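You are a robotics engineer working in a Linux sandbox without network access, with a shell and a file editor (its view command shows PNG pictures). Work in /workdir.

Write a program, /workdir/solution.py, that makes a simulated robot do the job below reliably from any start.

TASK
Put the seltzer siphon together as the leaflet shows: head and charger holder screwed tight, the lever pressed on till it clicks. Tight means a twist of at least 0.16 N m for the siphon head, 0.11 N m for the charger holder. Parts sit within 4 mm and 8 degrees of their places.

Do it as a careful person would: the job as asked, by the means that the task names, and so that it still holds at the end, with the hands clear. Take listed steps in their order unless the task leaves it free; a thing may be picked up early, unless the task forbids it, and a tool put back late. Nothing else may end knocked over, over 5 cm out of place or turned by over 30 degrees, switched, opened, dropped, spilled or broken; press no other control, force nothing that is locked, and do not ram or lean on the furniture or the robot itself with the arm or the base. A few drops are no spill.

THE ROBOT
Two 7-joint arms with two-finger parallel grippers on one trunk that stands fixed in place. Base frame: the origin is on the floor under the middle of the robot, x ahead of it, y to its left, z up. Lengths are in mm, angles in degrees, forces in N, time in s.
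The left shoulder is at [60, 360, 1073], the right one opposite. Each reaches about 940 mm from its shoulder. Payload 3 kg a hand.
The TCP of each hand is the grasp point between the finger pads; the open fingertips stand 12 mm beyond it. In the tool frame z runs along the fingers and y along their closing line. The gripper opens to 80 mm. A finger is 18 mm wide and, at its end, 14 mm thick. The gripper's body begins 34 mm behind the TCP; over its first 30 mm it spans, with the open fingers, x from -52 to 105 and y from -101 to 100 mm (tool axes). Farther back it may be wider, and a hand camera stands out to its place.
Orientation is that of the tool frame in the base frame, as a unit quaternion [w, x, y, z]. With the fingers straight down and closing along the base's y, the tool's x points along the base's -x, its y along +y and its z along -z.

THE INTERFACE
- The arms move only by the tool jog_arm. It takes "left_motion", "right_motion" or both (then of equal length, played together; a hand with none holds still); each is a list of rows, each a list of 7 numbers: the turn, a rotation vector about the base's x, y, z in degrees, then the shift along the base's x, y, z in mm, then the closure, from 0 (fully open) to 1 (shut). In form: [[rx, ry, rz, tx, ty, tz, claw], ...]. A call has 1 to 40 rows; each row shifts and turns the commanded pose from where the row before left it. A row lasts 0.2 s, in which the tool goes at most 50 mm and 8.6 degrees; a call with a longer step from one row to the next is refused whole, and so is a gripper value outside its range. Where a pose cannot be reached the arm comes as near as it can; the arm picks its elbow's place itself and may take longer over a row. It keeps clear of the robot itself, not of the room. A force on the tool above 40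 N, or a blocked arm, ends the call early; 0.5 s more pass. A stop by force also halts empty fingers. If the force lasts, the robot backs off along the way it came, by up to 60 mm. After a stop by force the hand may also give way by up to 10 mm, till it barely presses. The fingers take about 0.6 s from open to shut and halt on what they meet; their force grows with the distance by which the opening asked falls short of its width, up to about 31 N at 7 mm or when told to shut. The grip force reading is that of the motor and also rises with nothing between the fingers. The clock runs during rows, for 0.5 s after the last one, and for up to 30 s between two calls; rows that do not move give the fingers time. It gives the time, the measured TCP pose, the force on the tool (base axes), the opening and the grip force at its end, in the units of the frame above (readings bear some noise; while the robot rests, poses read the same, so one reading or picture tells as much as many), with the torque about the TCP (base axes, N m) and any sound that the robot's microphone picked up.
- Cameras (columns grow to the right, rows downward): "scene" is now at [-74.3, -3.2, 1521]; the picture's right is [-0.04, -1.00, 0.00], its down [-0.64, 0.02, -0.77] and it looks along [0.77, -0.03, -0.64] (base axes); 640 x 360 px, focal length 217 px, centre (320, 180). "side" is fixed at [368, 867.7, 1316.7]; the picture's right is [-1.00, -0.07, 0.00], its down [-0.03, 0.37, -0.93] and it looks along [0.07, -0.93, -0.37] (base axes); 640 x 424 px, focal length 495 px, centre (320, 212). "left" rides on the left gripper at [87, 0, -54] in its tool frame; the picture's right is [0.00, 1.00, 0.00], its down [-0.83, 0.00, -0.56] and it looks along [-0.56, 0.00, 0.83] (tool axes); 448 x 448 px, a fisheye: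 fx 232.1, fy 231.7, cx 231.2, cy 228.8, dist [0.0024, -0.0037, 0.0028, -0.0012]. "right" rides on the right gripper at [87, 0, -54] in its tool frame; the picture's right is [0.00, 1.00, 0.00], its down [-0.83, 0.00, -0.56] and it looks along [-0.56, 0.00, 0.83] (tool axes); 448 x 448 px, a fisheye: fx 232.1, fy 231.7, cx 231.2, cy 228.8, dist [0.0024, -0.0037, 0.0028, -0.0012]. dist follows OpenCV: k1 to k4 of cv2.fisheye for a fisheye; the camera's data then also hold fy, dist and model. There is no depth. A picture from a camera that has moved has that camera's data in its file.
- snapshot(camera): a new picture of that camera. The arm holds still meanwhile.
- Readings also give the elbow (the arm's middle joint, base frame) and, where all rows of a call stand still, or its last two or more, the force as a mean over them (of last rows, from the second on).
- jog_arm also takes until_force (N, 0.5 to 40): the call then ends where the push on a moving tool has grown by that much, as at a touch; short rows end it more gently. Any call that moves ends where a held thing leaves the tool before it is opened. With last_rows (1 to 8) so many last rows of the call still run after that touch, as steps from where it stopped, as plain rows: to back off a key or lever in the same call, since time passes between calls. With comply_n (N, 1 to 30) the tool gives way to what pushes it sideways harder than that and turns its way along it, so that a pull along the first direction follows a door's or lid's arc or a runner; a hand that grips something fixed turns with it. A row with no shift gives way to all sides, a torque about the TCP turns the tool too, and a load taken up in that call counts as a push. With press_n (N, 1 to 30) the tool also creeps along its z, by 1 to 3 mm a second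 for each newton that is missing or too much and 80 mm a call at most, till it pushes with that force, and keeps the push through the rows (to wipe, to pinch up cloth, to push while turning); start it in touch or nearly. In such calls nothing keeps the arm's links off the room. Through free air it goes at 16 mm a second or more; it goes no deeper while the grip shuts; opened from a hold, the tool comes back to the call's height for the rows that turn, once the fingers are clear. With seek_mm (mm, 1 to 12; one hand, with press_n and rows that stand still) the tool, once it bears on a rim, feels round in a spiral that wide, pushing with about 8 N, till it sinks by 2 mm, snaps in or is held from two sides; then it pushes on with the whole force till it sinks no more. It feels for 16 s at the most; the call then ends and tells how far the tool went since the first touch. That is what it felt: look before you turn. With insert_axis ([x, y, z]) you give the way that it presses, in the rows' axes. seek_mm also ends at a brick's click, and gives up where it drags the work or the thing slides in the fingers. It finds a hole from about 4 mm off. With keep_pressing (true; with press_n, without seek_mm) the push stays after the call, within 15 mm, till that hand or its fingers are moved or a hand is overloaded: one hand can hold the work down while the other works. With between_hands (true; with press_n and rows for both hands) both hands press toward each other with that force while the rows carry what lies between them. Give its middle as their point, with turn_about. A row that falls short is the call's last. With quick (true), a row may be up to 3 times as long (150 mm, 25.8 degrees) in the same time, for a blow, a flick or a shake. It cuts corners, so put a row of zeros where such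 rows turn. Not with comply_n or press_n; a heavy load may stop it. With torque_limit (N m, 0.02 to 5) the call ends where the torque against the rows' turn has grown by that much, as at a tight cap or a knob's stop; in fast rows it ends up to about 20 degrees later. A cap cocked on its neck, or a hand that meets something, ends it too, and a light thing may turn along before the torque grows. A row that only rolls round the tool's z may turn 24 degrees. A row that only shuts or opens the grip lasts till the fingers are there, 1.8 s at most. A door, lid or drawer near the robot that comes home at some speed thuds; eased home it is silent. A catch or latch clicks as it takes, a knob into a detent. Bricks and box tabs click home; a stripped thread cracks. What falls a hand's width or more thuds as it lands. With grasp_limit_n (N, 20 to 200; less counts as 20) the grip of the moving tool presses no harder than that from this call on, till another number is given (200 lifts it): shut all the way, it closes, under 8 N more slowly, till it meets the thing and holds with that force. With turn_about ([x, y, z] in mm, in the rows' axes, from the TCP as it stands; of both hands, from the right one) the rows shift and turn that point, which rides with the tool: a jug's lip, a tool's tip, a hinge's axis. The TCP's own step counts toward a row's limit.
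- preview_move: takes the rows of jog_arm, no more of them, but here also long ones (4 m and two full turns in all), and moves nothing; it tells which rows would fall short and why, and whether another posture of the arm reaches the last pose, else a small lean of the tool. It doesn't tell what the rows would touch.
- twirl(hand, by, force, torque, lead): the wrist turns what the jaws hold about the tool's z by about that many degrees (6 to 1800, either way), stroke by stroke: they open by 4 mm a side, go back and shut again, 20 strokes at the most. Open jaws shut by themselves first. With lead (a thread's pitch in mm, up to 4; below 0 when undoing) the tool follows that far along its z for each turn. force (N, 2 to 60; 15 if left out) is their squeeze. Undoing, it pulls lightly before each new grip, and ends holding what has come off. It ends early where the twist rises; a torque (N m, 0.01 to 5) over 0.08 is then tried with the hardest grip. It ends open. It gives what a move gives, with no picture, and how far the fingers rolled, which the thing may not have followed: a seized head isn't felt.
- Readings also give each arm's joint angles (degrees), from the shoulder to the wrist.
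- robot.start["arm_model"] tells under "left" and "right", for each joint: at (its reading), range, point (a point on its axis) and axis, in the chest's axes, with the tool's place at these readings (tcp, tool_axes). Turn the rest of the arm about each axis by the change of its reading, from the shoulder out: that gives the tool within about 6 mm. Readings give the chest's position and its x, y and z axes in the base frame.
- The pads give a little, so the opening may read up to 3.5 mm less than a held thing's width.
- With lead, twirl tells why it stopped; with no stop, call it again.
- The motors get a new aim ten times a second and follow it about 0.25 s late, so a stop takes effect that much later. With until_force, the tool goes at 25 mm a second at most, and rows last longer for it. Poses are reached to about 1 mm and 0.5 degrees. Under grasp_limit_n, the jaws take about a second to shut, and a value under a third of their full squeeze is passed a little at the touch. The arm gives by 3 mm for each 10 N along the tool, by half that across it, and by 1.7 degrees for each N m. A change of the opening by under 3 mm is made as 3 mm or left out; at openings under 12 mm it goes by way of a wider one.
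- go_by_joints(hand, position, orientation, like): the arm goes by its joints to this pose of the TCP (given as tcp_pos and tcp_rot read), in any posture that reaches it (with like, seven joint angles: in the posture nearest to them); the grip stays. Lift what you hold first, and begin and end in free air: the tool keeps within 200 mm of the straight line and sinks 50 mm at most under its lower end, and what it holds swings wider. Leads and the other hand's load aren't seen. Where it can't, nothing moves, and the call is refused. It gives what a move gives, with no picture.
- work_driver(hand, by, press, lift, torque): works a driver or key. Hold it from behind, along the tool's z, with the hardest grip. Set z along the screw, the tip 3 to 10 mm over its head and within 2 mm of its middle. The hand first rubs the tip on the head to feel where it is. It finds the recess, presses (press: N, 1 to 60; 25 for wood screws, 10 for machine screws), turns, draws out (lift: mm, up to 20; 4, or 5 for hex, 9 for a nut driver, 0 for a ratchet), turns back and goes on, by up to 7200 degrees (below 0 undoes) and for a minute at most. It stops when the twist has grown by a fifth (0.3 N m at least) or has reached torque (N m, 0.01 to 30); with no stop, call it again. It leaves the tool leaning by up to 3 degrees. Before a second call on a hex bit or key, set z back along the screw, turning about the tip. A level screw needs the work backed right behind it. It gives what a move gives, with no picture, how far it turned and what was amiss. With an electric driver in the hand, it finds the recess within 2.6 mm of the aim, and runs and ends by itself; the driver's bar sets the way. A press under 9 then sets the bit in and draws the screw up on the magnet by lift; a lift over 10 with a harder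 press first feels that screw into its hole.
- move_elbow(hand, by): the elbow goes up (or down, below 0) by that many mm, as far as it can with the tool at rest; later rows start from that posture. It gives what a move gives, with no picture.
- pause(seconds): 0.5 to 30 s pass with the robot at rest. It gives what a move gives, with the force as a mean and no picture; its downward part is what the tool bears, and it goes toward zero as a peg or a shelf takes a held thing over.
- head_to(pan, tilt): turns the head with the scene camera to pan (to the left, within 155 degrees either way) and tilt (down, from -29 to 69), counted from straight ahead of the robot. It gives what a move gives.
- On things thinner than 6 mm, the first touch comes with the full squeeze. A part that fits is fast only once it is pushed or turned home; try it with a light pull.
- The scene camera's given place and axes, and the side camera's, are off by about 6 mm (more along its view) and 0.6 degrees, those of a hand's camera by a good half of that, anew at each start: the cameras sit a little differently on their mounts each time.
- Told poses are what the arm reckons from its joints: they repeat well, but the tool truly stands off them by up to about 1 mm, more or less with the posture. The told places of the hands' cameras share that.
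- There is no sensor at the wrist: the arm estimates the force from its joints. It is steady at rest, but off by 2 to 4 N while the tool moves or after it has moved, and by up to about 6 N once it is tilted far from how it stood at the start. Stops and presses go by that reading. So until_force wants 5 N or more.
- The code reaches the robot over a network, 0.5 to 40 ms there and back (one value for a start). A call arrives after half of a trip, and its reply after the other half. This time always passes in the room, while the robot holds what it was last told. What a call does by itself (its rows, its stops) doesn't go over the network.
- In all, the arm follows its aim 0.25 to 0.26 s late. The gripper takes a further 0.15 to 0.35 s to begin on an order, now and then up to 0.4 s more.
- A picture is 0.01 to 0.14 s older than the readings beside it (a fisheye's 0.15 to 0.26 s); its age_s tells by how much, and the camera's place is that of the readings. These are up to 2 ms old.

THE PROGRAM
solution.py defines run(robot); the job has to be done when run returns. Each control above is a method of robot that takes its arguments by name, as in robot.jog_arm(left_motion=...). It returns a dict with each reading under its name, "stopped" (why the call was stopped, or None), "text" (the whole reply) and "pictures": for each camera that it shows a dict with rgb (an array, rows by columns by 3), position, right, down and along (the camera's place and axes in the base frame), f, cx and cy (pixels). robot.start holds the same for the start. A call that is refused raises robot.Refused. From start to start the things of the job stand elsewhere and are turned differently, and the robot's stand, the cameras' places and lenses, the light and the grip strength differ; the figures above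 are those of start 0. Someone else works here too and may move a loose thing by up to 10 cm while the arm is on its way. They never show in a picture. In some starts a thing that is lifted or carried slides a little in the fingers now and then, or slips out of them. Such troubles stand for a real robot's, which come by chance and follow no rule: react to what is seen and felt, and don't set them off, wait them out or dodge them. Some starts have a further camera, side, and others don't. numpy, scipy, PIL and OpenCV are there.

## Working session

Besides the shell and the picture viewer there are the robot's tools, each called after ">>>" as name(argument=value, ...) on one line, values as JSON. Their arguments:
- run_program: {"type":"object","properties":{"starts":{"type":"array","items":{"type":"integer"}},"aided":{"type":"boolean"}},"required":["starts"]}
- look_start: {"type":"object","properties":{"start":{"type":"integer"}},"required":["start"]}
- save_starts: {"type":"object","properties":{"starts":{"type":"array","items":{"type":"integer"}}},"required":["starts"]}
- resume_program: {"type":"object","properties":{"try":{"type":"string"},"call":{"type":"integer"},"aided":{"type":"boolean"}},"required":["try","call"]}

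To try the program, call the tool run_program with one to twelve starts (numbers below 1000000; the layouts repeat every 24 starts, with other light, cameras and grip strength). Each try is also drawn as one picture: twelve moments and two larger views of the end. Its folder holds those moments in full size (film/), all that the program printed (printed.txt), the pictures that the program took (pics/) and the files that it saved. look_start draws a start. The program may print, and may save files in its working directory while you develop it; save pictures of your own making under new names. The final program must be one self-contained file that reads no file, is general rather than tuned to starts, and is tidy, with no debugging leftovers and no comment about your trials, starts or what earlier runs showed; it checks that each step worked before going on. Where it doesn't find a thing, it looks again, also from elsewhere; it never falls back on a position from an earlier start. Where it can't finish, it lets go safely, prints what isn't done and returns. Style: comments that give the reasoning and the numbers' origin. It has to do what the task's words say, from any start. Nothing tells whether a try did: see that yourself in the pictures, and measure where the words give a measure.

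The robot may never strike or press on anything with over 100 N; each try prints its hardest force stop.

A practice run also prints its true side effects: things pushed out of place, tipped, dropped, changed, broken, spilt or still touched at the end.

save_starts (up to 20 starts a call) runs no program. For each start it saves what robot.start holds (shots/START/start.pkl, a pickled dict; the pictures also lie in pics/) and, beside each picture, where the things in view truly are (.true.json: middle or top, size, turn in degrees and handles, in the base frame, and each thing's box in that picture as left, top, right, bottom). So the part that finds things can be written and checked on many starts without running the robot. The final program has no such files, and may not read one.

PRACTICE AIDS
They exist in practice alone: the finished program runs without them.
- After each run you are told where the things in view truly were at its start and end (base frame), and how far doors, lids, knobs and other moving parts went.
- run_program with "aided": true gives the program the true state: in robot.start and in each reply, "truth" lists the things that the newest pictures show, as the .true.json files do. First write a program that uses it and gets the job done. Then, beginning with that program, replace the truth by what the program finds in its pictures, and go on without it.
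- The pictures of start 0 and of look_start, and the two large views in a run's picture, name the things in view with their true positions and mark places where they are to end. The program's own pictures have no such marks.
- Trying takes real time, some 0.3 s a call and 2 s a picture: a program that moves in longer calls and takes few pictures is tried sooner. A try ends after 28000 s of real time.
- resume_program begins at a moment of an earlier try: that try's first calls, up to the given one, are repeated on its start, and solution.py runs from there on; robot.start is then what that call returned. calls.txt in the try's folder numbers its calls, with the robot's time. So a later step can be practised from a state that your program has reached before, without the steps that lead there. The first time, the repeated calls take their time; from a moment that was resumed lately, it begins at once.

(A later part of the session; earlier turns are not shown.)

```bash
cd /workdir; wc -l src/*.py; cat src/a_base.py src/b_shapes.py
```

```text
   88 src/a_base.py
  174 src/b_shapes.py
  282 src/c_vision.py
  170 src/d_find.py
  342 src/e_arm.py
  205 src/f_bench.py
  688 src/g_job.py
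 1949 total
"""Puts the seltzer siphon together: sleeve, seal, riser tube, head, lever, charger, holder.

Every part has a small solid model. The hand cameras find the parts by colour, and the
outlines of the models are then fitted to the edges in the pictures. Grasps and ways are
chosen by playing them through on a model of the arms. One hand brings a part while the
other watches from the side; for screwing, the other hand holds the bottle.
Lengths are in mm and angles in degrees; a pose is a 4 x 4 matrix.
"""
import contextlib
import itertools
import math
import operator
from typing import NamedTuple

import cv2
import numpy as np
from scipy import ndimage
from scipy.spatial import KDTree
from scipy.spatial.distance import cdist
from scipy.spatial.transform import Rotation

HANDS = ("left", "right")
OTHER = {"left": "right", "right": "left"}
SIDE = {"left": 1, "right": -1}
SHOULDERS = {hand: np.array([60.0, 360.0 * SIDE[hand], 1073.0]) for hand in HANDS}
TABLE = 730.0  # height of the bench top
UP = np.array([0.0, 0.0, 1.0])


class Trouble(Exception):
    """A step did not work out; it may after a new look."""


# ---------------------------------------------------------------------------- poses

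def shift(x=0.0, y=0.0, z=0.0):
    pose = np.eye(4)
    pose[:3, 3] = x, y, z
    return pose


def turn(x=0.0, y=0.0, z=0.0):
    """The pose that turns by this rotation vector."""
    pose = np.eye(4)
    pose[:3, :3] = cv2.Rodrigues(np.radians([x, y, z]))[0]
    return pose


def inverse(pose):
    return np.linalg.inv(pose)


def carried(pose, points):
    """Points (or one point) of the pose's own frame, in the outer frame."""
    return np.asarray(points, float) @ pose[:3, :3].T + pose[:3, 3]


def wrapped(angle):
    return (angle + 180) % 360 - 180


def heading(vector):
    return math.degrees(math.atan2(vector[1], vector[0]))


def lean(pose):
    """How far the pose's z axis is off the vertical."""
    return math.degrees(math.acos(np.clip(pose[2, 2], -1, 1)))


def length(vectors):
    return np.linalg.norm(vectors, axis=-1)


def unit(vectors):
    return vectors / (length(vectors)[..., None] + 1e-12)


def turn_between(first, second):
    """The rotation vector, in base axes, that leads from one pose to another."""
    change = second[..., :3, :3] @ np.swapaxes(first[..., :3, :3], -1, -2)
    return Rotation.from_matrix(change).as_rotvec(degrees=True)


def tool_pose(point, yaw=0.0, tilt=0.0):
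    """Fingers down, then swung by tilt toward the heading yaw. The camera trails behind."""
    return shift(*point) @ turn(z=yaw) @ turn(y=180 - tilt)


# ---------------------------------------------------------------------------- shapes

GREY, BLACK, WHITE, BLUE, RED, BRASS, WOOD = range(7)


class Solid:
    """A polygon (counterclockwise) spun round z or, if a width is given, drawn out along y.

    It carries samples of its edges with the normals of the two faces that meet there. Seen
    from a camera, a sample is on the outline if only one of the two faces the camera.
    """
    FACETS = 48  # the outline of a round piece is then right to 0.2 % of its radius
    CELL = 0.25

    def __init__(self, stuff, polygon, pose=np.eye(4), width=None):
        self.stuff, self.pose, self.width = stuff, pose, width
        self.undo = inverse(pose)
        corners = np.array(polygon, float)
        self.low = corners.min(0) - 1
        cells = np.round((corners - self.low) / self.CELL).astype(np.int32)
        if width is None:
            cells[corners[:, 0] == 0, 0] = 0
        section = np.zeros(cells.max(0)[::-1] + 5, np.uint8)
        # Shrunk by half a millimetre, so that a ray that grazes the solid passes.
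        self.section = cv2.erode(cv2.fillPoly(section, [cells], 1), np.ones((5, 5))) > 0
        sides = np.roll(corners, -1, 0) - corners
        normals = unit(sides[:, ::-1] * [1, -1])
        rows = []
        for corner, side, after, before in zip(corners, sides, normals, np.roll(normals, 1, 0)):
            sharp = before @ side < 0 and before @ after < 0.8
            in_bore = width is None and min(before[0], after[0]) < -0.1
            along = corner + self.spread(length(side))[:, None] * side
            sampler = self.spun if width is None else self.drawn
            rows += sampler(corner, along, unit(side), before, after, (sharp, in_bore, 0))
        rows = np.vstack([np.hstack(np.broadcast_arrays(*row)) for row in rows]).reshape(-1, 5, 3)
        self.marks = rows[:, 4, :2] > 0
        self.samples = rows[:, :4] @ pose[:3, :3].T  # point, tangent and the two normals
        self.samples[:, 0] += pose[:3, 3]

    @staticmethod
    def spread(span):
        count = math.ceil(span / 2.5)
        return (np.arange(count) + 0.5) / count

    def spun(self, corner, along, tangent, before, after, marks):
        def ring(pair, count, phase=0.0):
            angle = (np.arange(count) + phase) * 2 * np.pi / count
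            return np.c_[pair[0] * np.cos(angle), pair[0] * np.sin(angle), np.full(count, pair[1])]

        n = self.FACETS
        rows = [(ring(point, n), ring(tangent, n), ring(after, n, -0.5), ring(after, n, 0.5), 0)
                for point in along if point[0] > 0]
        if corner[0] > 0:
            n = 4 * math.ceil(corner[0] * 0.8)
            rows.append((ring(corner, n), ring((1, 0), n, n / 4), ring(before, n), ring(after, n),
                         marks))
        return rows

    def drawn(self, corner, along, tangent, before, after, marks):
        def lifted(pairs, y=0.0):
            return np.insert(np.atleast_2d(pairs), 1, 0.0, axis=1) + np.outer(y, (0, 1, 0))

        across = (self.spread(self.width) - 0.5) * self.width
        rows = [(lifted(corner, across), (0, 1, 0), lifted(before), lifted(after), marks)]
        rows += [(lifted(point, across[1::2]), (0, 1, 0), lifted(after), lifted(after), 0)
                 for point in along[1::2]]
        return rows + [(lifted(along, end * self.width / 2), lifted(tangent), lifted(after),
                        (0, end, 0), (1, 0, 0)) for end in (-1, 1)]

    def holds(self, points):
        x, y, z = carried(self.undo, points).T
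        flat = np.c_[np.hypot(x, y) if self.width is None else x, z]
        cell = np.clip(((flat - self.low) / self.CELL + 0.5).astype(int), 0,
                       np.array(self.section.shape[::-1]) - 1)
        inside = self.section[cell[:, 1], cell[:, 0]]
        return inside if self.width is None else inside & (abs(y) < self.width / 2 - 0.5)


class Shape:
    def __init__(self, *solids, trusted=None):
        self.solids = solids
        samples = np.concatenate([solid.samples for solid in solids])
        self.low, self.high = samples[:, 0].min(0), samples[:, 0].max(0)
        self.middle, self.top = (self.low + self.high) / 2, self.high * UP
        mixed = np.random.default_rng(0).permutation(len(samples))  # any first few are then fair
        if trusted:
            mixed = mixed[trusted(samples[mixed, 0])]
        self.samples, self.points = samples[mixed], samples[mixed, 0]
        self.sharp, self.in_bore = np.concatenate([solid.marks for solid in solids])[mixed].T
        self.stuff = np.concatenate([[solid.stuff] * len(solid.marks) for solid in solids])[mixed]

    def hides(self, points, eye):
        """Which of the points have this shape between them and the eye (all in its frame)."""
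        rays = unit(eye - points) + 1e-9
        # Only the stretch of a ray inside the bounding box is walked, in steps of 1.2 mm.
        cuts = np.sort([(self.low - points) / rays, (self.high - points) / rays], axis=0)
        enter = np.maximum(cuts[0].max(1), 0)
        leave = np.minimum(cuts[1].min(1), length(eye - points))
        steps = np.arange(0.6, length(self.high - self.low), 1.2)
        ray, step = np.nonzero(steps < (leave - enter)[:, None])
        probes = points[ray] + rays[ray] * (enter[ray] + steps[step])[:, None]
        hidden = np.zeros(len(points), bool)
        for solid in self.solids if len(ray) else ():
            hidden[ray[solid.holds(probes)]] = True
        return hidden


def rod(radius, low, high, bore=0.0):
    return [(bore, low), (radius, low), (radius, high), (bore, high)]


# The sizes are measured on the parts. Each has its origin on its axis, at the end that
# points down in the finished siphon. The head has its spout along x and its socket along y;
# the lever's bar points along -x, so on the siphon both are turned alike, as in the leaflet.
SOCKET = 39.6
SHAPES = {
    "bottle": Shape(
        Solid(BLUE, [(0, 0), (31, 0), (31, 122.5), (29.7, 131.5), (27.2, 140), (17, 156), (0, 156)]),
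        Solid(GREY, rod(17, 156, 177.6, 14.3))),
    "sleeve": Shape(
        Solid(GREY, [(8.4, 0), (12.75, 0), (12.75, 55), (16.5, 55), (16.5, 59), (8.4, 59)])),
    "seal": Shape(Solid(RED, rod(16, 0, 5, 5.5))),
    "tube": Shape(
        Solid(GREY, [(0, 0), (4, 0), (4, 159.5), (13.6, 159.5), (13.6, 162), (5.9, 162),
                     (5.9, 177.6), (0, 177.6)])),
    "head": Shape(
        Solid(BLACK, rod(24, 1.3, 15, 18)),
        Solid(GREY, [(0, 15), (23.8, 15), (23, 37), (20.5, 45.8), (14, 53.6), (0, 53.6)]),
        Solid(BRASS, rod(3.4, 53.6, 63.5)),
        Solid(BRASS, [(0, 17.3), (11.9, 17.3), (11.9, 49.2), (10, 49.2), (10, 22), (0, 22)],
              shift(y=SOCKET)),
        Solid(GREY, rod(4.1, 20, 47), shift(z=37) @ turn(y=90)),
        Solid(GREY, rod(4.3, 0, 23.5), shift(46, 0, 37) @ turn(y=146))),
    "lever": Shape(
        Solid(BLACK, [(0, 0), (9.5, 0), (9.5, 13), (7.4, 16.8), (0, 16.8)]),
        Solid(BLACK, [(-51, 0.8), (-7, 0.8), (-7, 10.2), (-51, 10.2)], width=12.2)),
    "charger": Shape(
        Solid(BRASS, [(0, 0), (4.25, 0), (4.25, 8), (8.8, 17.5), (8.8, 57), (7, 61.5), (4, 64.2),
                      (0, 65)])),
    "holder": Shape(
        Solid(BLACK, [(13.4, 0), (15.6, 0), (15.6, 49), (11, 57), (0, 57), (0, 52), (13.4, 47)])),
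    "rack": Shape(Solid(WOOD, [(-85, 0), (85, 0), (85, 40), (-85, 40)], width=50)),
    "peg": Shape(Solid(WOOD, [(0, 0), (20, 0), (20, 6), (9, 6), (9, 20), (4, 20), (4, 27), (0, 27)])),
}
# A finger, with x outward from the face of its pad and z as in the tool frame. Only the
# outer part of the black pad has edges that show against any background.
FINGER = Shape(
    Solid(BLACK, [(0, -4.8), (9, -4.8), (9, 10), (0, 10)], width=18.4),
    Solid(GREY, [(9.2, 10), (9.2, -8), (17, -21), (17, -40), (25, -40), (25, -21), (14, -4),
                 (14, 10)], width=18),
    trusted=lambda points: abs(points[:, 0] - 6) < 3.1)
# The gripper's body, as far as it can get into a camera's way.
PALM = Shape(Solid(WHITE, [(-22, -105), (22, -105), (22, -33), (-22, -33)], width=204))


class Body:
    """A thing with a pose: in the base frame or, while a hand has it, in that tool's frame."""

    def __init__(self, shape, pose, hand=None):
        self.shape, self.pose, self.hand = shape, pose, hand

    @property
    def middle(self):
        return carried(self.pose, self.shape.middle)

    def covers(self, point):
        """Whether the point lies over or under the body, or within 8 mm of that."""
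        return length(carried(self.pose, self.shape.points)[:, :2] - point[:2]).min() < 8


def cloud(bodies):
    return np.vstack([np.empty((0, 3))]
                     + [carried(body.pose, body.shape.points[:900]) for body in bodies])
```

```bash
cd /workdir; cat src/c_vision.py
```

```text
# ---------------------------------------------------------------------------- pictures

# Brightness, red against green and yellow against blue, from R, G and B.
TONES = np.array([[0.3, 0.59, 0.11], [1, -1, 0], [0.5, 0.5, -1]], np.float32)
# The way in which each stuff differs from what is usually around it, in those tones.
CONTRAST = np.array([[0, 0, 0], [-1, 0, 0], [1, 0, 0], [-0.2, -0.3, -0.9], [0, 1, 0.2],
                     [0, 0.3, 1], [0.2, 0.3, 1]], np.float32)


def ramp(value, low, high):
    return np.clip((value - low) / (high - low), 0, 1)


def likeness(tones, stuff):
    """How much colours (with the bench at brightness 1 and neutral) look like a stuff, 0 to 1."""
    light = tones[..., 0]
    red, yellow = tones[..., 1] / (light + 0.15), tones[..., 2] / (light + 0.15)
    plain = ramp(np.hypot(red, yellow), 0.4, 0.22)
    if stuff == BLUE:
        return ramp(-yellow, 0.25, 0.5)
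    if stuff == RED:
        return ramp(red - 0.6 * np.maximum(yellow, 0), 0.15, 0.35)
    if stuff in (BRASS, WOOD):
        return ramp(yellow, 0.15, 0.35) * ramp(red - yellow, 0.1, -0.05)
    if stuff == BLACK:
        return ramp(light, 0.9, 0.65) * plain
    return ramp(light, 0.8, 1.15) * plain if stuff == WHITE else plain


def read_at(image, pixels, outside=0.0):
    flat = pixels.reshape(-1, 2).astype(np.float32)
    padded = np.resize(flat, (len(flat) // 1024 + 1, 1024, 2))  # remap takes no long rows
    values = cv2.remap(image, padded, None, cv2.INTER_LINEAR, borderValue=outside)
    return values.reshape(-1, *image.shape[2:])[:len(flat)].reshape(
        pixels.shape[:-1] + image.shape[2:])


def camera_pose(data):
    pose = shift(*data["position"])
    pose[:3, :3] = Rotation.from_matrix(
        np.c_[data["right"], data["down"], data["along"]]).as_matrix()
    return pose


class Picture:
    """A hand camera's picture, with the poses that both tools had when it was taken."""

    def __init__(self, data, hand, mount, tools, openings, grey):
        self.data, self.hand, self.mount, self.tools = data, hand, mount, tools
        self.fingers = {name: [Body(FINGER, turn(z=way) @ shift(x=openings[name] / 2), name)
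                               for way in (90, -90)] for name in HANDS}
        self.grippers = [body for name in HANDS
                         for body in self.fingers[name] + [Body(PALM, np.eye(4), name)]]
        rgb = np.asarray(data["rgb"], np.float32)
        # The bench is grey and fills most of its plane: it gives exposure and white balance.
        # Seen more flatly than 20 degrees it mirrors the room; then the last grey has to do.
        bench = np.mgrid[560:920:12, -600:500:12, TABLE:TABLE + 1].reshape(3, -1).T
        bench = bench[unit(self.camera[:3, 3] - bench)[:, 2] > 0.34]
        bench = bench[self.shows(bench, self.grippers)]
        self.grey = np.median(read_at(rgb, self.project(bench)), 0) if len(bench) > 200 else grey
        self.tones = rgb / np.maximum(self.grey, 8, dtype=np.float32) @ TONES.T
        self.slopes = {}

    @property
    def camera(self):
        return self.tools[self.hand].pose @ self.mount.pose

    def pose_of(self, body):
        return body.pose if body.hand is None else self.tools[body.hand].pose @ body.pose

    def project(self, points):
        data, local = self.data, carried(inverse(self.camera), points)
        off = np.hypot(local[..., 0], local[..., 1]) + 1e-9
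        angle = np.arctan2(off, local[..., 2])
        bent = angle * np.polyval([*data["dist"][::-1], 1], np.minimum(angle, 1.3) ** 2)
        return (local[..., :2] * (bent / off)[..., None] * (data["f"], data["fy"])
                + (data["cx"], data["cy"]))

    def shows(self, points, bodies=()):
        """Which points lie inside the picture and are not hidden by one of the bodies."""
        pixels = self.project(points)
        rows, columns = self.data["rgb"].shape[:2]
        seen = ((pixels > 4) & (pixels < (columns - 5, rows - 5))).all(1)
        # The fisheye's image circle ends 1.1 rad off its axis.
        seen &= length(pixels - (self.data["cx"], self.data["cy"])) < 1.06 * self.data["f"]
        for body in bodies:
            undo = inverse(self.pose_of(body))
            seen[seen] = ~body.shape.hides(carried(undo, points[seen]),
                                           carried(undo, self.camera[:3, 3]))
        return seen

    def clear(self, bodies=()):
        """An image that is 1 where the camera looks past the grippers and these bodies."""
        image = np.zeros(self.tones.shape[:2], np.float32)
        cv2.circle(image, (round(self.data["cx"]), round(self.data["cy"])),
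                   round(1.06 * self.data["f"]), 1, -1)
        for body in [*self.grippers, *bodies]:
            for solid in body.shape.solids:
                points = carried(self.pose_of(body), solid.samples[::7, 0])
                pixels = self.project(points)[unit(points - self.camera[:3, 3])
                                              @ self.camera[:3, 2] > 0.1]
                if len(pixels):
                    cv2.fillConvexPoly(image, cv2.convexHull(pixels.astype(np.int32)), 0)
        return cv2.erode(image, np.ones((7, 7)))

    def slope(self, blur):
        if blur not in self.slopes:
            soft = cv2.GaussianBlur(self.tones, (0, 0), blur)
            gain = 1.25 * math.hypot(blur, 1.0)  # so that a step gives about its own height
            self.slopes[blur] = [cv2.Sobel(soft, -1, 1 - way, way, ksize=1) * gain for way in (0, 1)]
        return self.slopes[blur]


class Outline:
    """The edges of a body that a picture should show."""

    def __init__(self, picture, body, others=(), most=400):
        self.picture, self.body = picture, body
        shape, pose = body.shape, picture.pose_of(body)
        sight = unit(carried(inverse(pose), picture.camera[:3, 3]) - shape.points)
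        facing = np.einsum("nkj,nj->nk", shape.samples[:, 2:], sight)
        border = (facing[:, 0] * facing[:, 1] < 0) & ~shape.in_bore
        self.blockers = [*picture.grippers, body, *(other for other in others if other is not body)]
        self.face = np.flatnonzero((facing.min(1) > 0.45) & ~shape.sharp)
        chosen = np.flatnonzero(border | (shape.sharp & (facing.max(1) > 0)))[:most]
        chosen = chosen[picture.shows(carried(pose, shape.points[chosen]), self.blockers)]
        self.points = carried(pose, shape.points[chosen])
        self.pixels = picture.project(self.points)
        # flow[n, j] is how far sample n moves in the picture for 1 mm along base axis j.
        self.flow = (picture.project(self.points[:, None] + 0.1 * np.eye(3))
                     - self.pixels[:, None]) * 10
        tangent, one, two = np.einsum("nkj,njp->knp", shape.samples[chosen, 1:] @ pose[:3, :3].T,
                                      self.flow)
        self.normal = unit(tangent[:, ::-1] * (1, -1))
        self.normal *= np.where((self.normal * (one + two)).sum(1) < 0, -1, 1)[:, None]
        self.border, self.stuff = border[chosen], shape.stuff[chosen]
        # Samples closer together than 2 px share their evidence; creases are less sure.
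        self.weight = np.minimum(length(tangent) * 1.2, 1) * np.where(self.border, 1, 0.6)
        # An edge may be off by a pixel or, from close by, by most of a millimetre.
        away = length(self.points - picture.camera[:3, 3])
        self.doubt = np.maximum(0.8 * picture.data["f"] / away, 1)

    def strength(self, pixels, blur):
        """How well the picture shows each sample's edge at pixels[..., n, :]."""
        across = sum(read_at(slope, pixels) * self.normal[:, way, None].astype(np.float32)
                     for way, slope in enumerate(self.picture.slope(blur)))
        any_step = length(across * np.float32([1, 0.7, 0.7]))
        right_step = np.maximum(-(across * CONTRAST[self.stuff]).sum(-1), 0)
        return np.where(self.border & (self.stuff != GREY),
                        np.minimum(any_step, 2 * right_step + 0.15 * any_step), any_step)

    def edges(self, reach):
        """The offsets (outward, in doubts) and clearness (0 to 1) of the edges near each sample."""
        offsets = np.arange(-reach - 0.5, reach + 0.6, 0.5)
        profile = self.strength(self.pixels + np.outer(offsets, self.doubt)[..., None] * self.normal, 0.7)
        before, peak, after = profile[:-2], profile[1:-1], profile[2:]
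        is_peak = (peak > before) & (peak >= after)
        nudge = 0.25 * (after - before) / np.maximum(2 * peak - before - after, 1e-6)
        clearness = is_peak * peak ** 2 / (peak ** 2 + 0.1 ** 2 + (0.35 * peak.max(0)) ** 2)
        return offsets[1:-1, None] + nudge * is_peak, clearness

    def colours(self):
        """The likeness of the body's visible faces to their stuffs, and those stuffs."""
        face = self.face[:150]
        points = carried(self.picture.pose_of(self.body), self.body.shape.points[face])
        seen = self.picture.shows(points, self.blockers)
        tones = read_at(self.picture.tones, self.picture.project(points[seen]))
        stuff = self.body.shape.stuff[face][seen]
        return np.choose(stuff, [likeness(tones, each) for each in range(7)]), stuff


class Play:
    """A way in which bodies may be off together: spreads along and about a pivot's axes."""

    def __init__(self, bodies, spread, pivot=None):
        self.bodies, self.spread = bodies, np.array(spread, float)
        self.pivot = Body(None, shift(*bodies[0].pose[:3, 3]) if pivot is None else pivot,
                          bodies[0].hand)
        self.first = [body.pose for body in bodies]

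    def set(self, amounts):
        step = amounts * self.spread
        move = self.pivot.pose @ shift(*step[:3]) @ turn(*step[3:]) @ inverse(self.pivot.pose)
        for body, first in zip(self.bodies, self.first):
            body.pose = move @ first

    def flow(self, outline):
        """How far each sample moves in its picture for one spread of each of the six ways."""
        picture, body = outline.picture, outline.body
        sign = (int(body in self.bodies or picture.tools.get(body.hand) in self.bodies)
                - int(picture.mount in self.bodies or picture.tools[picture.hand] in self.bodies))
        pivot = picture.pose_of(self.pivot)
        axes, arms = pivot[:3, :3].T, outline.points - pivot[:3, 3]
        moves = np.concatenate([np.broadcast_to(axes, (len(arms), 3, 3)),
                                np.radians(np.cross(axes, arms[:, None]))], 1)
        return sign * moves @ outline.flow * self.spread[:, None]


def fit(pictures, bodies, plays, others=(), reaches=(6, 3, 2)):
    """Moves things within their plays till the bodies' outlines lie on the pictures' edges.

    Each sample is drawn to the clear edges within reach (px), ever more to the nearest one.
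    """
    amounts = np.zeros(6 * len(plays))
    for reach in reaches:
        outlines = [Outline(picture, body, [*bodies, *others])
                    for picture in pictures for body in bodies]
        outlines += [Outline(picture, finger) for picture in pictures
                     for finger in picture.fingers[picture.hand]
                     if any(picture.mount in play.bodies for play in plays)]
        outlines = [outline for outline in outlines if len(outline.points)]
        if not outlines:
            return
        rates = np.vstack([np.hstack([np.einsum("nkp,np->nk", play.flow(outline), outline.normal)
                                      for play in plays]) / outline.doubt[:, None]
                           for outline in outlines])
        offsets, clearness = np.concatenate([outline.edges(reach) for outline in outlines], -1)
        weight = np.concatenate([outline.weight for outline in outlines])
        step = np.zeros_like(amounts)
        for width in np.geomspace(reach / 2, max(reach / 5, 0.6), 12):
            share = clearness * np.exp(-0.5 * ((offsets - rates @ step) / width) ** 2)
            total = share.sum(0) + 1e-9
            pull = rates.T * (weight * total / (total + 0.25))
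            step = np.linalg.solve(pull @ rates + np.eye(len(step)),
                                   pull @ ((share * offsets).sum(0) / total) - amounts)
        amounts += step
        for play, own in zip(plays, amounts.reshape(-1, 6)):
            play.set(own)


def agreement(pictures, body, others=()):
    """How well the pictures bear out the body's outline and its colours, from 0 to 1.

    The outline has to show on all sides: one long edge of something else is not enough.
    """
    found, due, likes, stuffs = np.zeros(6), np.zeros(6), [], []
    for picture in pictures:
        outline = Outline(picture, body, others)
        if len(outline.points):
            offsets, clearness = outline.edges(2)
            hit = (ramp(clearness, 0.15, 0.7) * ramp(abs(offsets), 1.8, 0.6)).max(0)
            weight = outline.weight * np.where(outline.border, 1, 0.2)
            outward = np.einsum("njp,np->jn", outline.flow, outline.normal)
            sector = np.floor(np.arctan2(outward[1], outward[0]) * 3 / np.pi).astype(int) % 6
            found += np.bincount(sector, weight * hit, 6)
            due += np.bincount(sector, weight, 6)
        like, stuff = outline.colours()
        likes, stuffs = np.r_[likes, like], np.r_[stuffs, stuff]
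    if due.sum() < 8:
        return 0.0
    edges = np.average(np.sqrt(found / (due + 1e-9)), weights=np.sqrt(due)) ** 2
    shares = [likes[stuffs == each].mean() for each in set(stuffs) if (stuffs == each).sum() > 5]
    return edges * ramp(min(shares, default=0.0), 0.05, 0.5)


# Agreements: parts get 0.5 to 0.95, shadows and other things up to about 0.4, bare bench 0.2.
STILL_THERE, FOUND, SURE = 0.33, 0.42, 0.78

# Evenly strewn points in a six-sided box (steps of square roots of primes never line up).
STREWN = (np.arange(4000)[:, None] * np.sqrt([2, 3, 5, 7, 11, 13]) + 0.5) % 1 * 2 - 1


def search(pictures, bodies, play, others=(), count=400):
    """Sets the play to the best of many tries within its spreads, and returns its score.

    This gets within reach of fit(). bodies(picture) lists what is looked for in a picture.
    """
    tries = STREWN[:count]
    scores, due = np.zeros(count), 5.0
    for picture in pictures:
        for body in bodies(picture):
            outline = Outline(picture, body, others, most=90)
            if len(outline.points):
                pixels = outline.pixels + np.tensordot(tries, play.flow(outline), (1, 1))
                strength = outline.strength(pixels, 1.5)
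                weight = outline.weight * np.where(outline.border, 1, 0.5)
                scores += strength / (strength + 0.25) @ weight
                due += weight.sum()
    play.set(tries[scores.argmax()])
    return scores.max() / due
```

```bash
cd /workdir; cat src/d_find.py
```

```text
# ---------------------------------------------------------------------------- finding things

STEP = 4.0
BENCH_X, BENCH_Y = np.arange(450, 1040, STEP), np.arange(-760, 560, STEP)


def bench_plane(height):
    return np.stack(np.broadcast_arrays(BENCH_X[:, None], BENCH_Y, height), -1)


def resting(name, tilt=0.0, side=0.0):
    """The pose of a thing on the bench at the origin, leaning toward this side of its own."""
    way = turn(y=tilt) @ turn(z=-side)
    return shift(z=TABLE - carried(way, SHAPES[name].points)[:, 2].min()) @ way


# The ways in which things come to rest: the faces of their convex hulls that lie under their
# middles of weight. The head can lie on any two of spout, socket, pin and skirt.
RESTS = {name: [resting(name, *way) for way in ways] for name, ways in {
    "bottle": [(0, 0)], "rack": [(0, 0)], "seal": [(0, 0)], "tube": [(86.6, 0)], "charger": [(90, 0)],
    "sleeve": [(0, 0), (86.1, 0), (180, 0)], "holder": [(90, 0), (0, 0), (180, 0)],
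    "head": [(0, 0), (45, 50), (92, 165), (98, -71), (131, -61), (151, 25)],
    "lever": [(0, 0), (96, 94), (96, -94), (171, 180)]}.items()}
SEAL_ON_PEG = shift(z=20)
IN_RACK = {"tube": [shift(z=6)], "sleeve": [shift(-55, 0, 20), shift(55, 0, 20)]}
SET_UP = {"seal": [SEAL_ON_PEG @ resting("seal")], "charger": [resting("charger")]}

# What gives each thing away: its stuff, and the middle and radius of the patch made of it.
SIGNS = {"bottle": (BLUE, (0, 0, 80), 31), "rack": (WOOD, (0, 0, 30), 40),
         "seal": (RED, (0, 0, 3), 15), "head": (BRASS, (0, SOCKET, 36), 11),
         "holder": (BLACK, (0, 0, 28), 18), "charger": (BRASS, (0, 0, 38), 9),
         "lever": (BLACK, (-18, 0, 6), 12), "sleeve": (GREY, (0, 0, 32), 18),
         "tube": (GREY, (0, 0, 100), 9)}


def laid_on_plane(pictures, images, height):
    """The pictures' images on a level plane: NaN where it is out of sight or seen too flatly."""
    plane = bench_plane(height)
    return np.array([np.where(unit(picture.camera[:3, 3] - plane)[..., 2] > 0.42,
                              read_at(image, picture.project(plane), np.nan), np.nan)
                     for picture, image in zip(pictures, images)])


def busy(picture):
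    """An image of where the picture shows an edge or a colour, as bare bench doesn't."""
    image = length(np.concatenate(picture.slope(0.7), -1)) > 0.16
    image |= likeness(cv2.GaussianBlur(picture.tones, (0, 0), 1), GREY) < 0.7
    return cv2.dilate(image.astype(np.float32), np.ones((3, 3)))


def patches(picture, stuff, others):
    """An image of where the stuff may be: NaN where known things are in the way."""
    like = busy(picture) if stuff == GREY else likeness(picture.tones, stuff)
    if stuff == BLACK:
        # It counts where it stands out from what is around, which a shadow doesn't.
        light = cv2.GaussianBlur(picture.tones[..., 0], (0, 0), 1) + 0.02
        around = cv2.morphologyEx(light, cv2.MORPH_CLOSE,
                                  cv2.getStructuringElement(cv2.MORPH_ELLIPSE, (35, 35)))
        like = like * ramp(np.log(around / light), 0.2, 0.45)
    return np.where(picture.clear(others) > 0, like, np.nan).astype(np.float32)


def suspects(pictures, images, height, radius, longest, taken):
    """The middles of patches on which the images agree at this height, the best one first.

    Left out are long rims, and what lies over or under one of the points that are taken.
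    """
    layers, plane = laid_on_plane(pictures, images, height), bench_plane(height)
    like = (np.nansum(layers, 0) / (np.isfinite(layers).sum(0) + 0.5)) ** 2
    like *= KDTree(taken[:, :2]).query(plane[..., :2], distance_upper_bound=8)[0] > 7
    size = radius / STEP
    patch = ndimage.gaussian_filter(like, 0.6 * size) - ndimage.gaussian_filter(like, 2 * size)
    while patch.max() > 0.03:
        blobs = ndimage.label(patch > 0.4 * patch.max())[0]
        blob = blobs == blobs.flat[patch.argmax()]
        if np.ptp(plane[blob], axis=0).max() < longest:
            yield np.average(plane[blob], 0, patch[blob])
        patch[ndimage.binary_dilation(blob, iterations=round(size))] = 0


def best_views(pictures, body, others, count):
    """The pictures that show the body largest and least hidden."""
    def merit(picture):
        points = carried(picture.pose_of(body), body.shape.points[:30])
        seen = picture.shows(points, [*picture.grippers, *others]).mean()
        return seen ** 2 / length(points[0] - picture.camera[:3, 3])

    merits = [merit(picture) for picture in pictures]
    return [pictures[n] for n in np.argsort(merits)[::-1][:count] if merits[n] > 0.3 * max(merits)]


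def is_round(name, pose):
    """Whether turning the part about the vertical changes nothing."""
    return name not in ("head", "lever", "rack") and abs(pose[2, 2]) > 0.95


def guesses(name, rest, point, pictures, others):
    """Rough poses for a part that has its patch at this point: the turns that suit the edges."""
    pivot, centred = shift(*point), shift(*-carried(rest, SIGNS[name][1])) @ rest
    views = best_views(pictures, Body(SHAPES[name], pivot @ centred), others, 2)
    slack, tries = 0.3 * np.ptp(carried(rest, SHAPES[name].points)[:, 0]) + 3, []
    for yaw in [0] if is_round(name, rest) else range(0, 360, 20):
        body = Body(SHAPES[name], pivot @ turn(z=yaw) @ centred)
        for share in (1, 0.3):
            play = Play([body], share * np.array([slack, 8, 0, 0, 0, 11]), body.pose @ inverse(centred))
            score = search(views, lambda _, body=body: [body], play, count=int(30 * share * slack))
        tries.append((score, body.pose))
    # The ends of a long part look much alike, so the runners-up get their chance.
    return [pose for _, pose in sorted(tries, key=lambda each: -each[0])[:4]]


def settled(name, pose, pictures, others, slack=3.0):
    """The part fitted to the pictures near a pose, and how well they bear it out (0 to 1)."""
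    body = Body(SHAPES[name], pose)
    views = best_views(pictures, body, others, 4)
    spread = np.array([1, 1, 0, 0, 0, 0 if is_round(name, pose) else 1.5])
    search(views, lambda _: [body], Play([body], slack * spread, shift(*body.middle)), others)
    # In a flat view, the arm's small error in height would pass for a large one in distance.
    spread[2] = 0.3
    fit(views, [body], [Play([body], 2 * spread, shift(*body.middle))], others, (3, 2))
    score = agreement(views, body, others)
    body.pose[2, 3] = pose[2, 3]
    return body, score


def find(name, rests, pictures, others, clutter):
    """The part, if the pictures show it anywhere on the bench in one of these ways to rest."""
    stuff, sign, radius = SIGNS[name]
    images = [patches(picture, stuff, others) for picture in pictures]
    # A grey part shows only by its edges, so it is sought where the bench was bare.
    taken = np.vstack([cloud(others), clutter]) if stuff == GREY else cloud(others)
    longest = length(SHAPES[name].high - SHAPES[name].low) + 30
    points = [suspects(pictures, images, carried(rest, sign)[2], radius, longest, taken)
              for rest in rests]
    best, most = None, FOUND
    for _ in range(6):
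        for rest, point in zip(rests, [next(each, None) for each in points]):
            for pose in () if point is None else guesses(name, rest, point, pictures, others):
                body, score = settled(name, pose, pictures, others)
                if score > most:
                    best, most = body, score
        if most > SURE:
            break
    return best


def front_edge(pictures):
    """The x at which the bench begins: the strongest line across its plane, near the robot."""
    layers = laid_on_plane(pictures, [picture.tones[..., 0] for picture in pictures], TABLE)
    steps = np.clip(layers[:, 2:] - layers[:, :-2], -0.2, 0.2)[:, BENCH_X[1:-1] < 680]
    lines = np.nansum(steps, (0, 2)) / (np.isfinite(steps).sum((0, 2)) + 200)
    return BENCH_X[1 + abs(lines).argmax()]


def strangers(pictures, known, edge):
    """Points that fill whatever else stands on the bench, and some of the air around it.

    A point is taken where nearly all pictures are busy.
    """
    images = [patches(picture, GREY, known) for picture in pictures]
    heights, taken = TABLE + np.arange(4, 100, 6), []
    for height in heights:
        layers = laid_on_plane(pictures, images, height)
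        taken.append(np.nansum(layers, 0) > np.maximum(0.9 * np.isfinite(layers).sum(0), 1.5))
    lumps = ndimage.label(np.array(taken) & (BENCH_X[:, None] > edge + 30), np.ones((3, 3, 3)))[0]
    real = (lumps > 0) & (np.bincount(lumps.ravel()) > 40)[lumps]  # smaller lumps are chance
    points = np.array([bench_plane(height) for height in heights])[real]
    return np.unique(np.round(points / 8), axis=0) * 8
```

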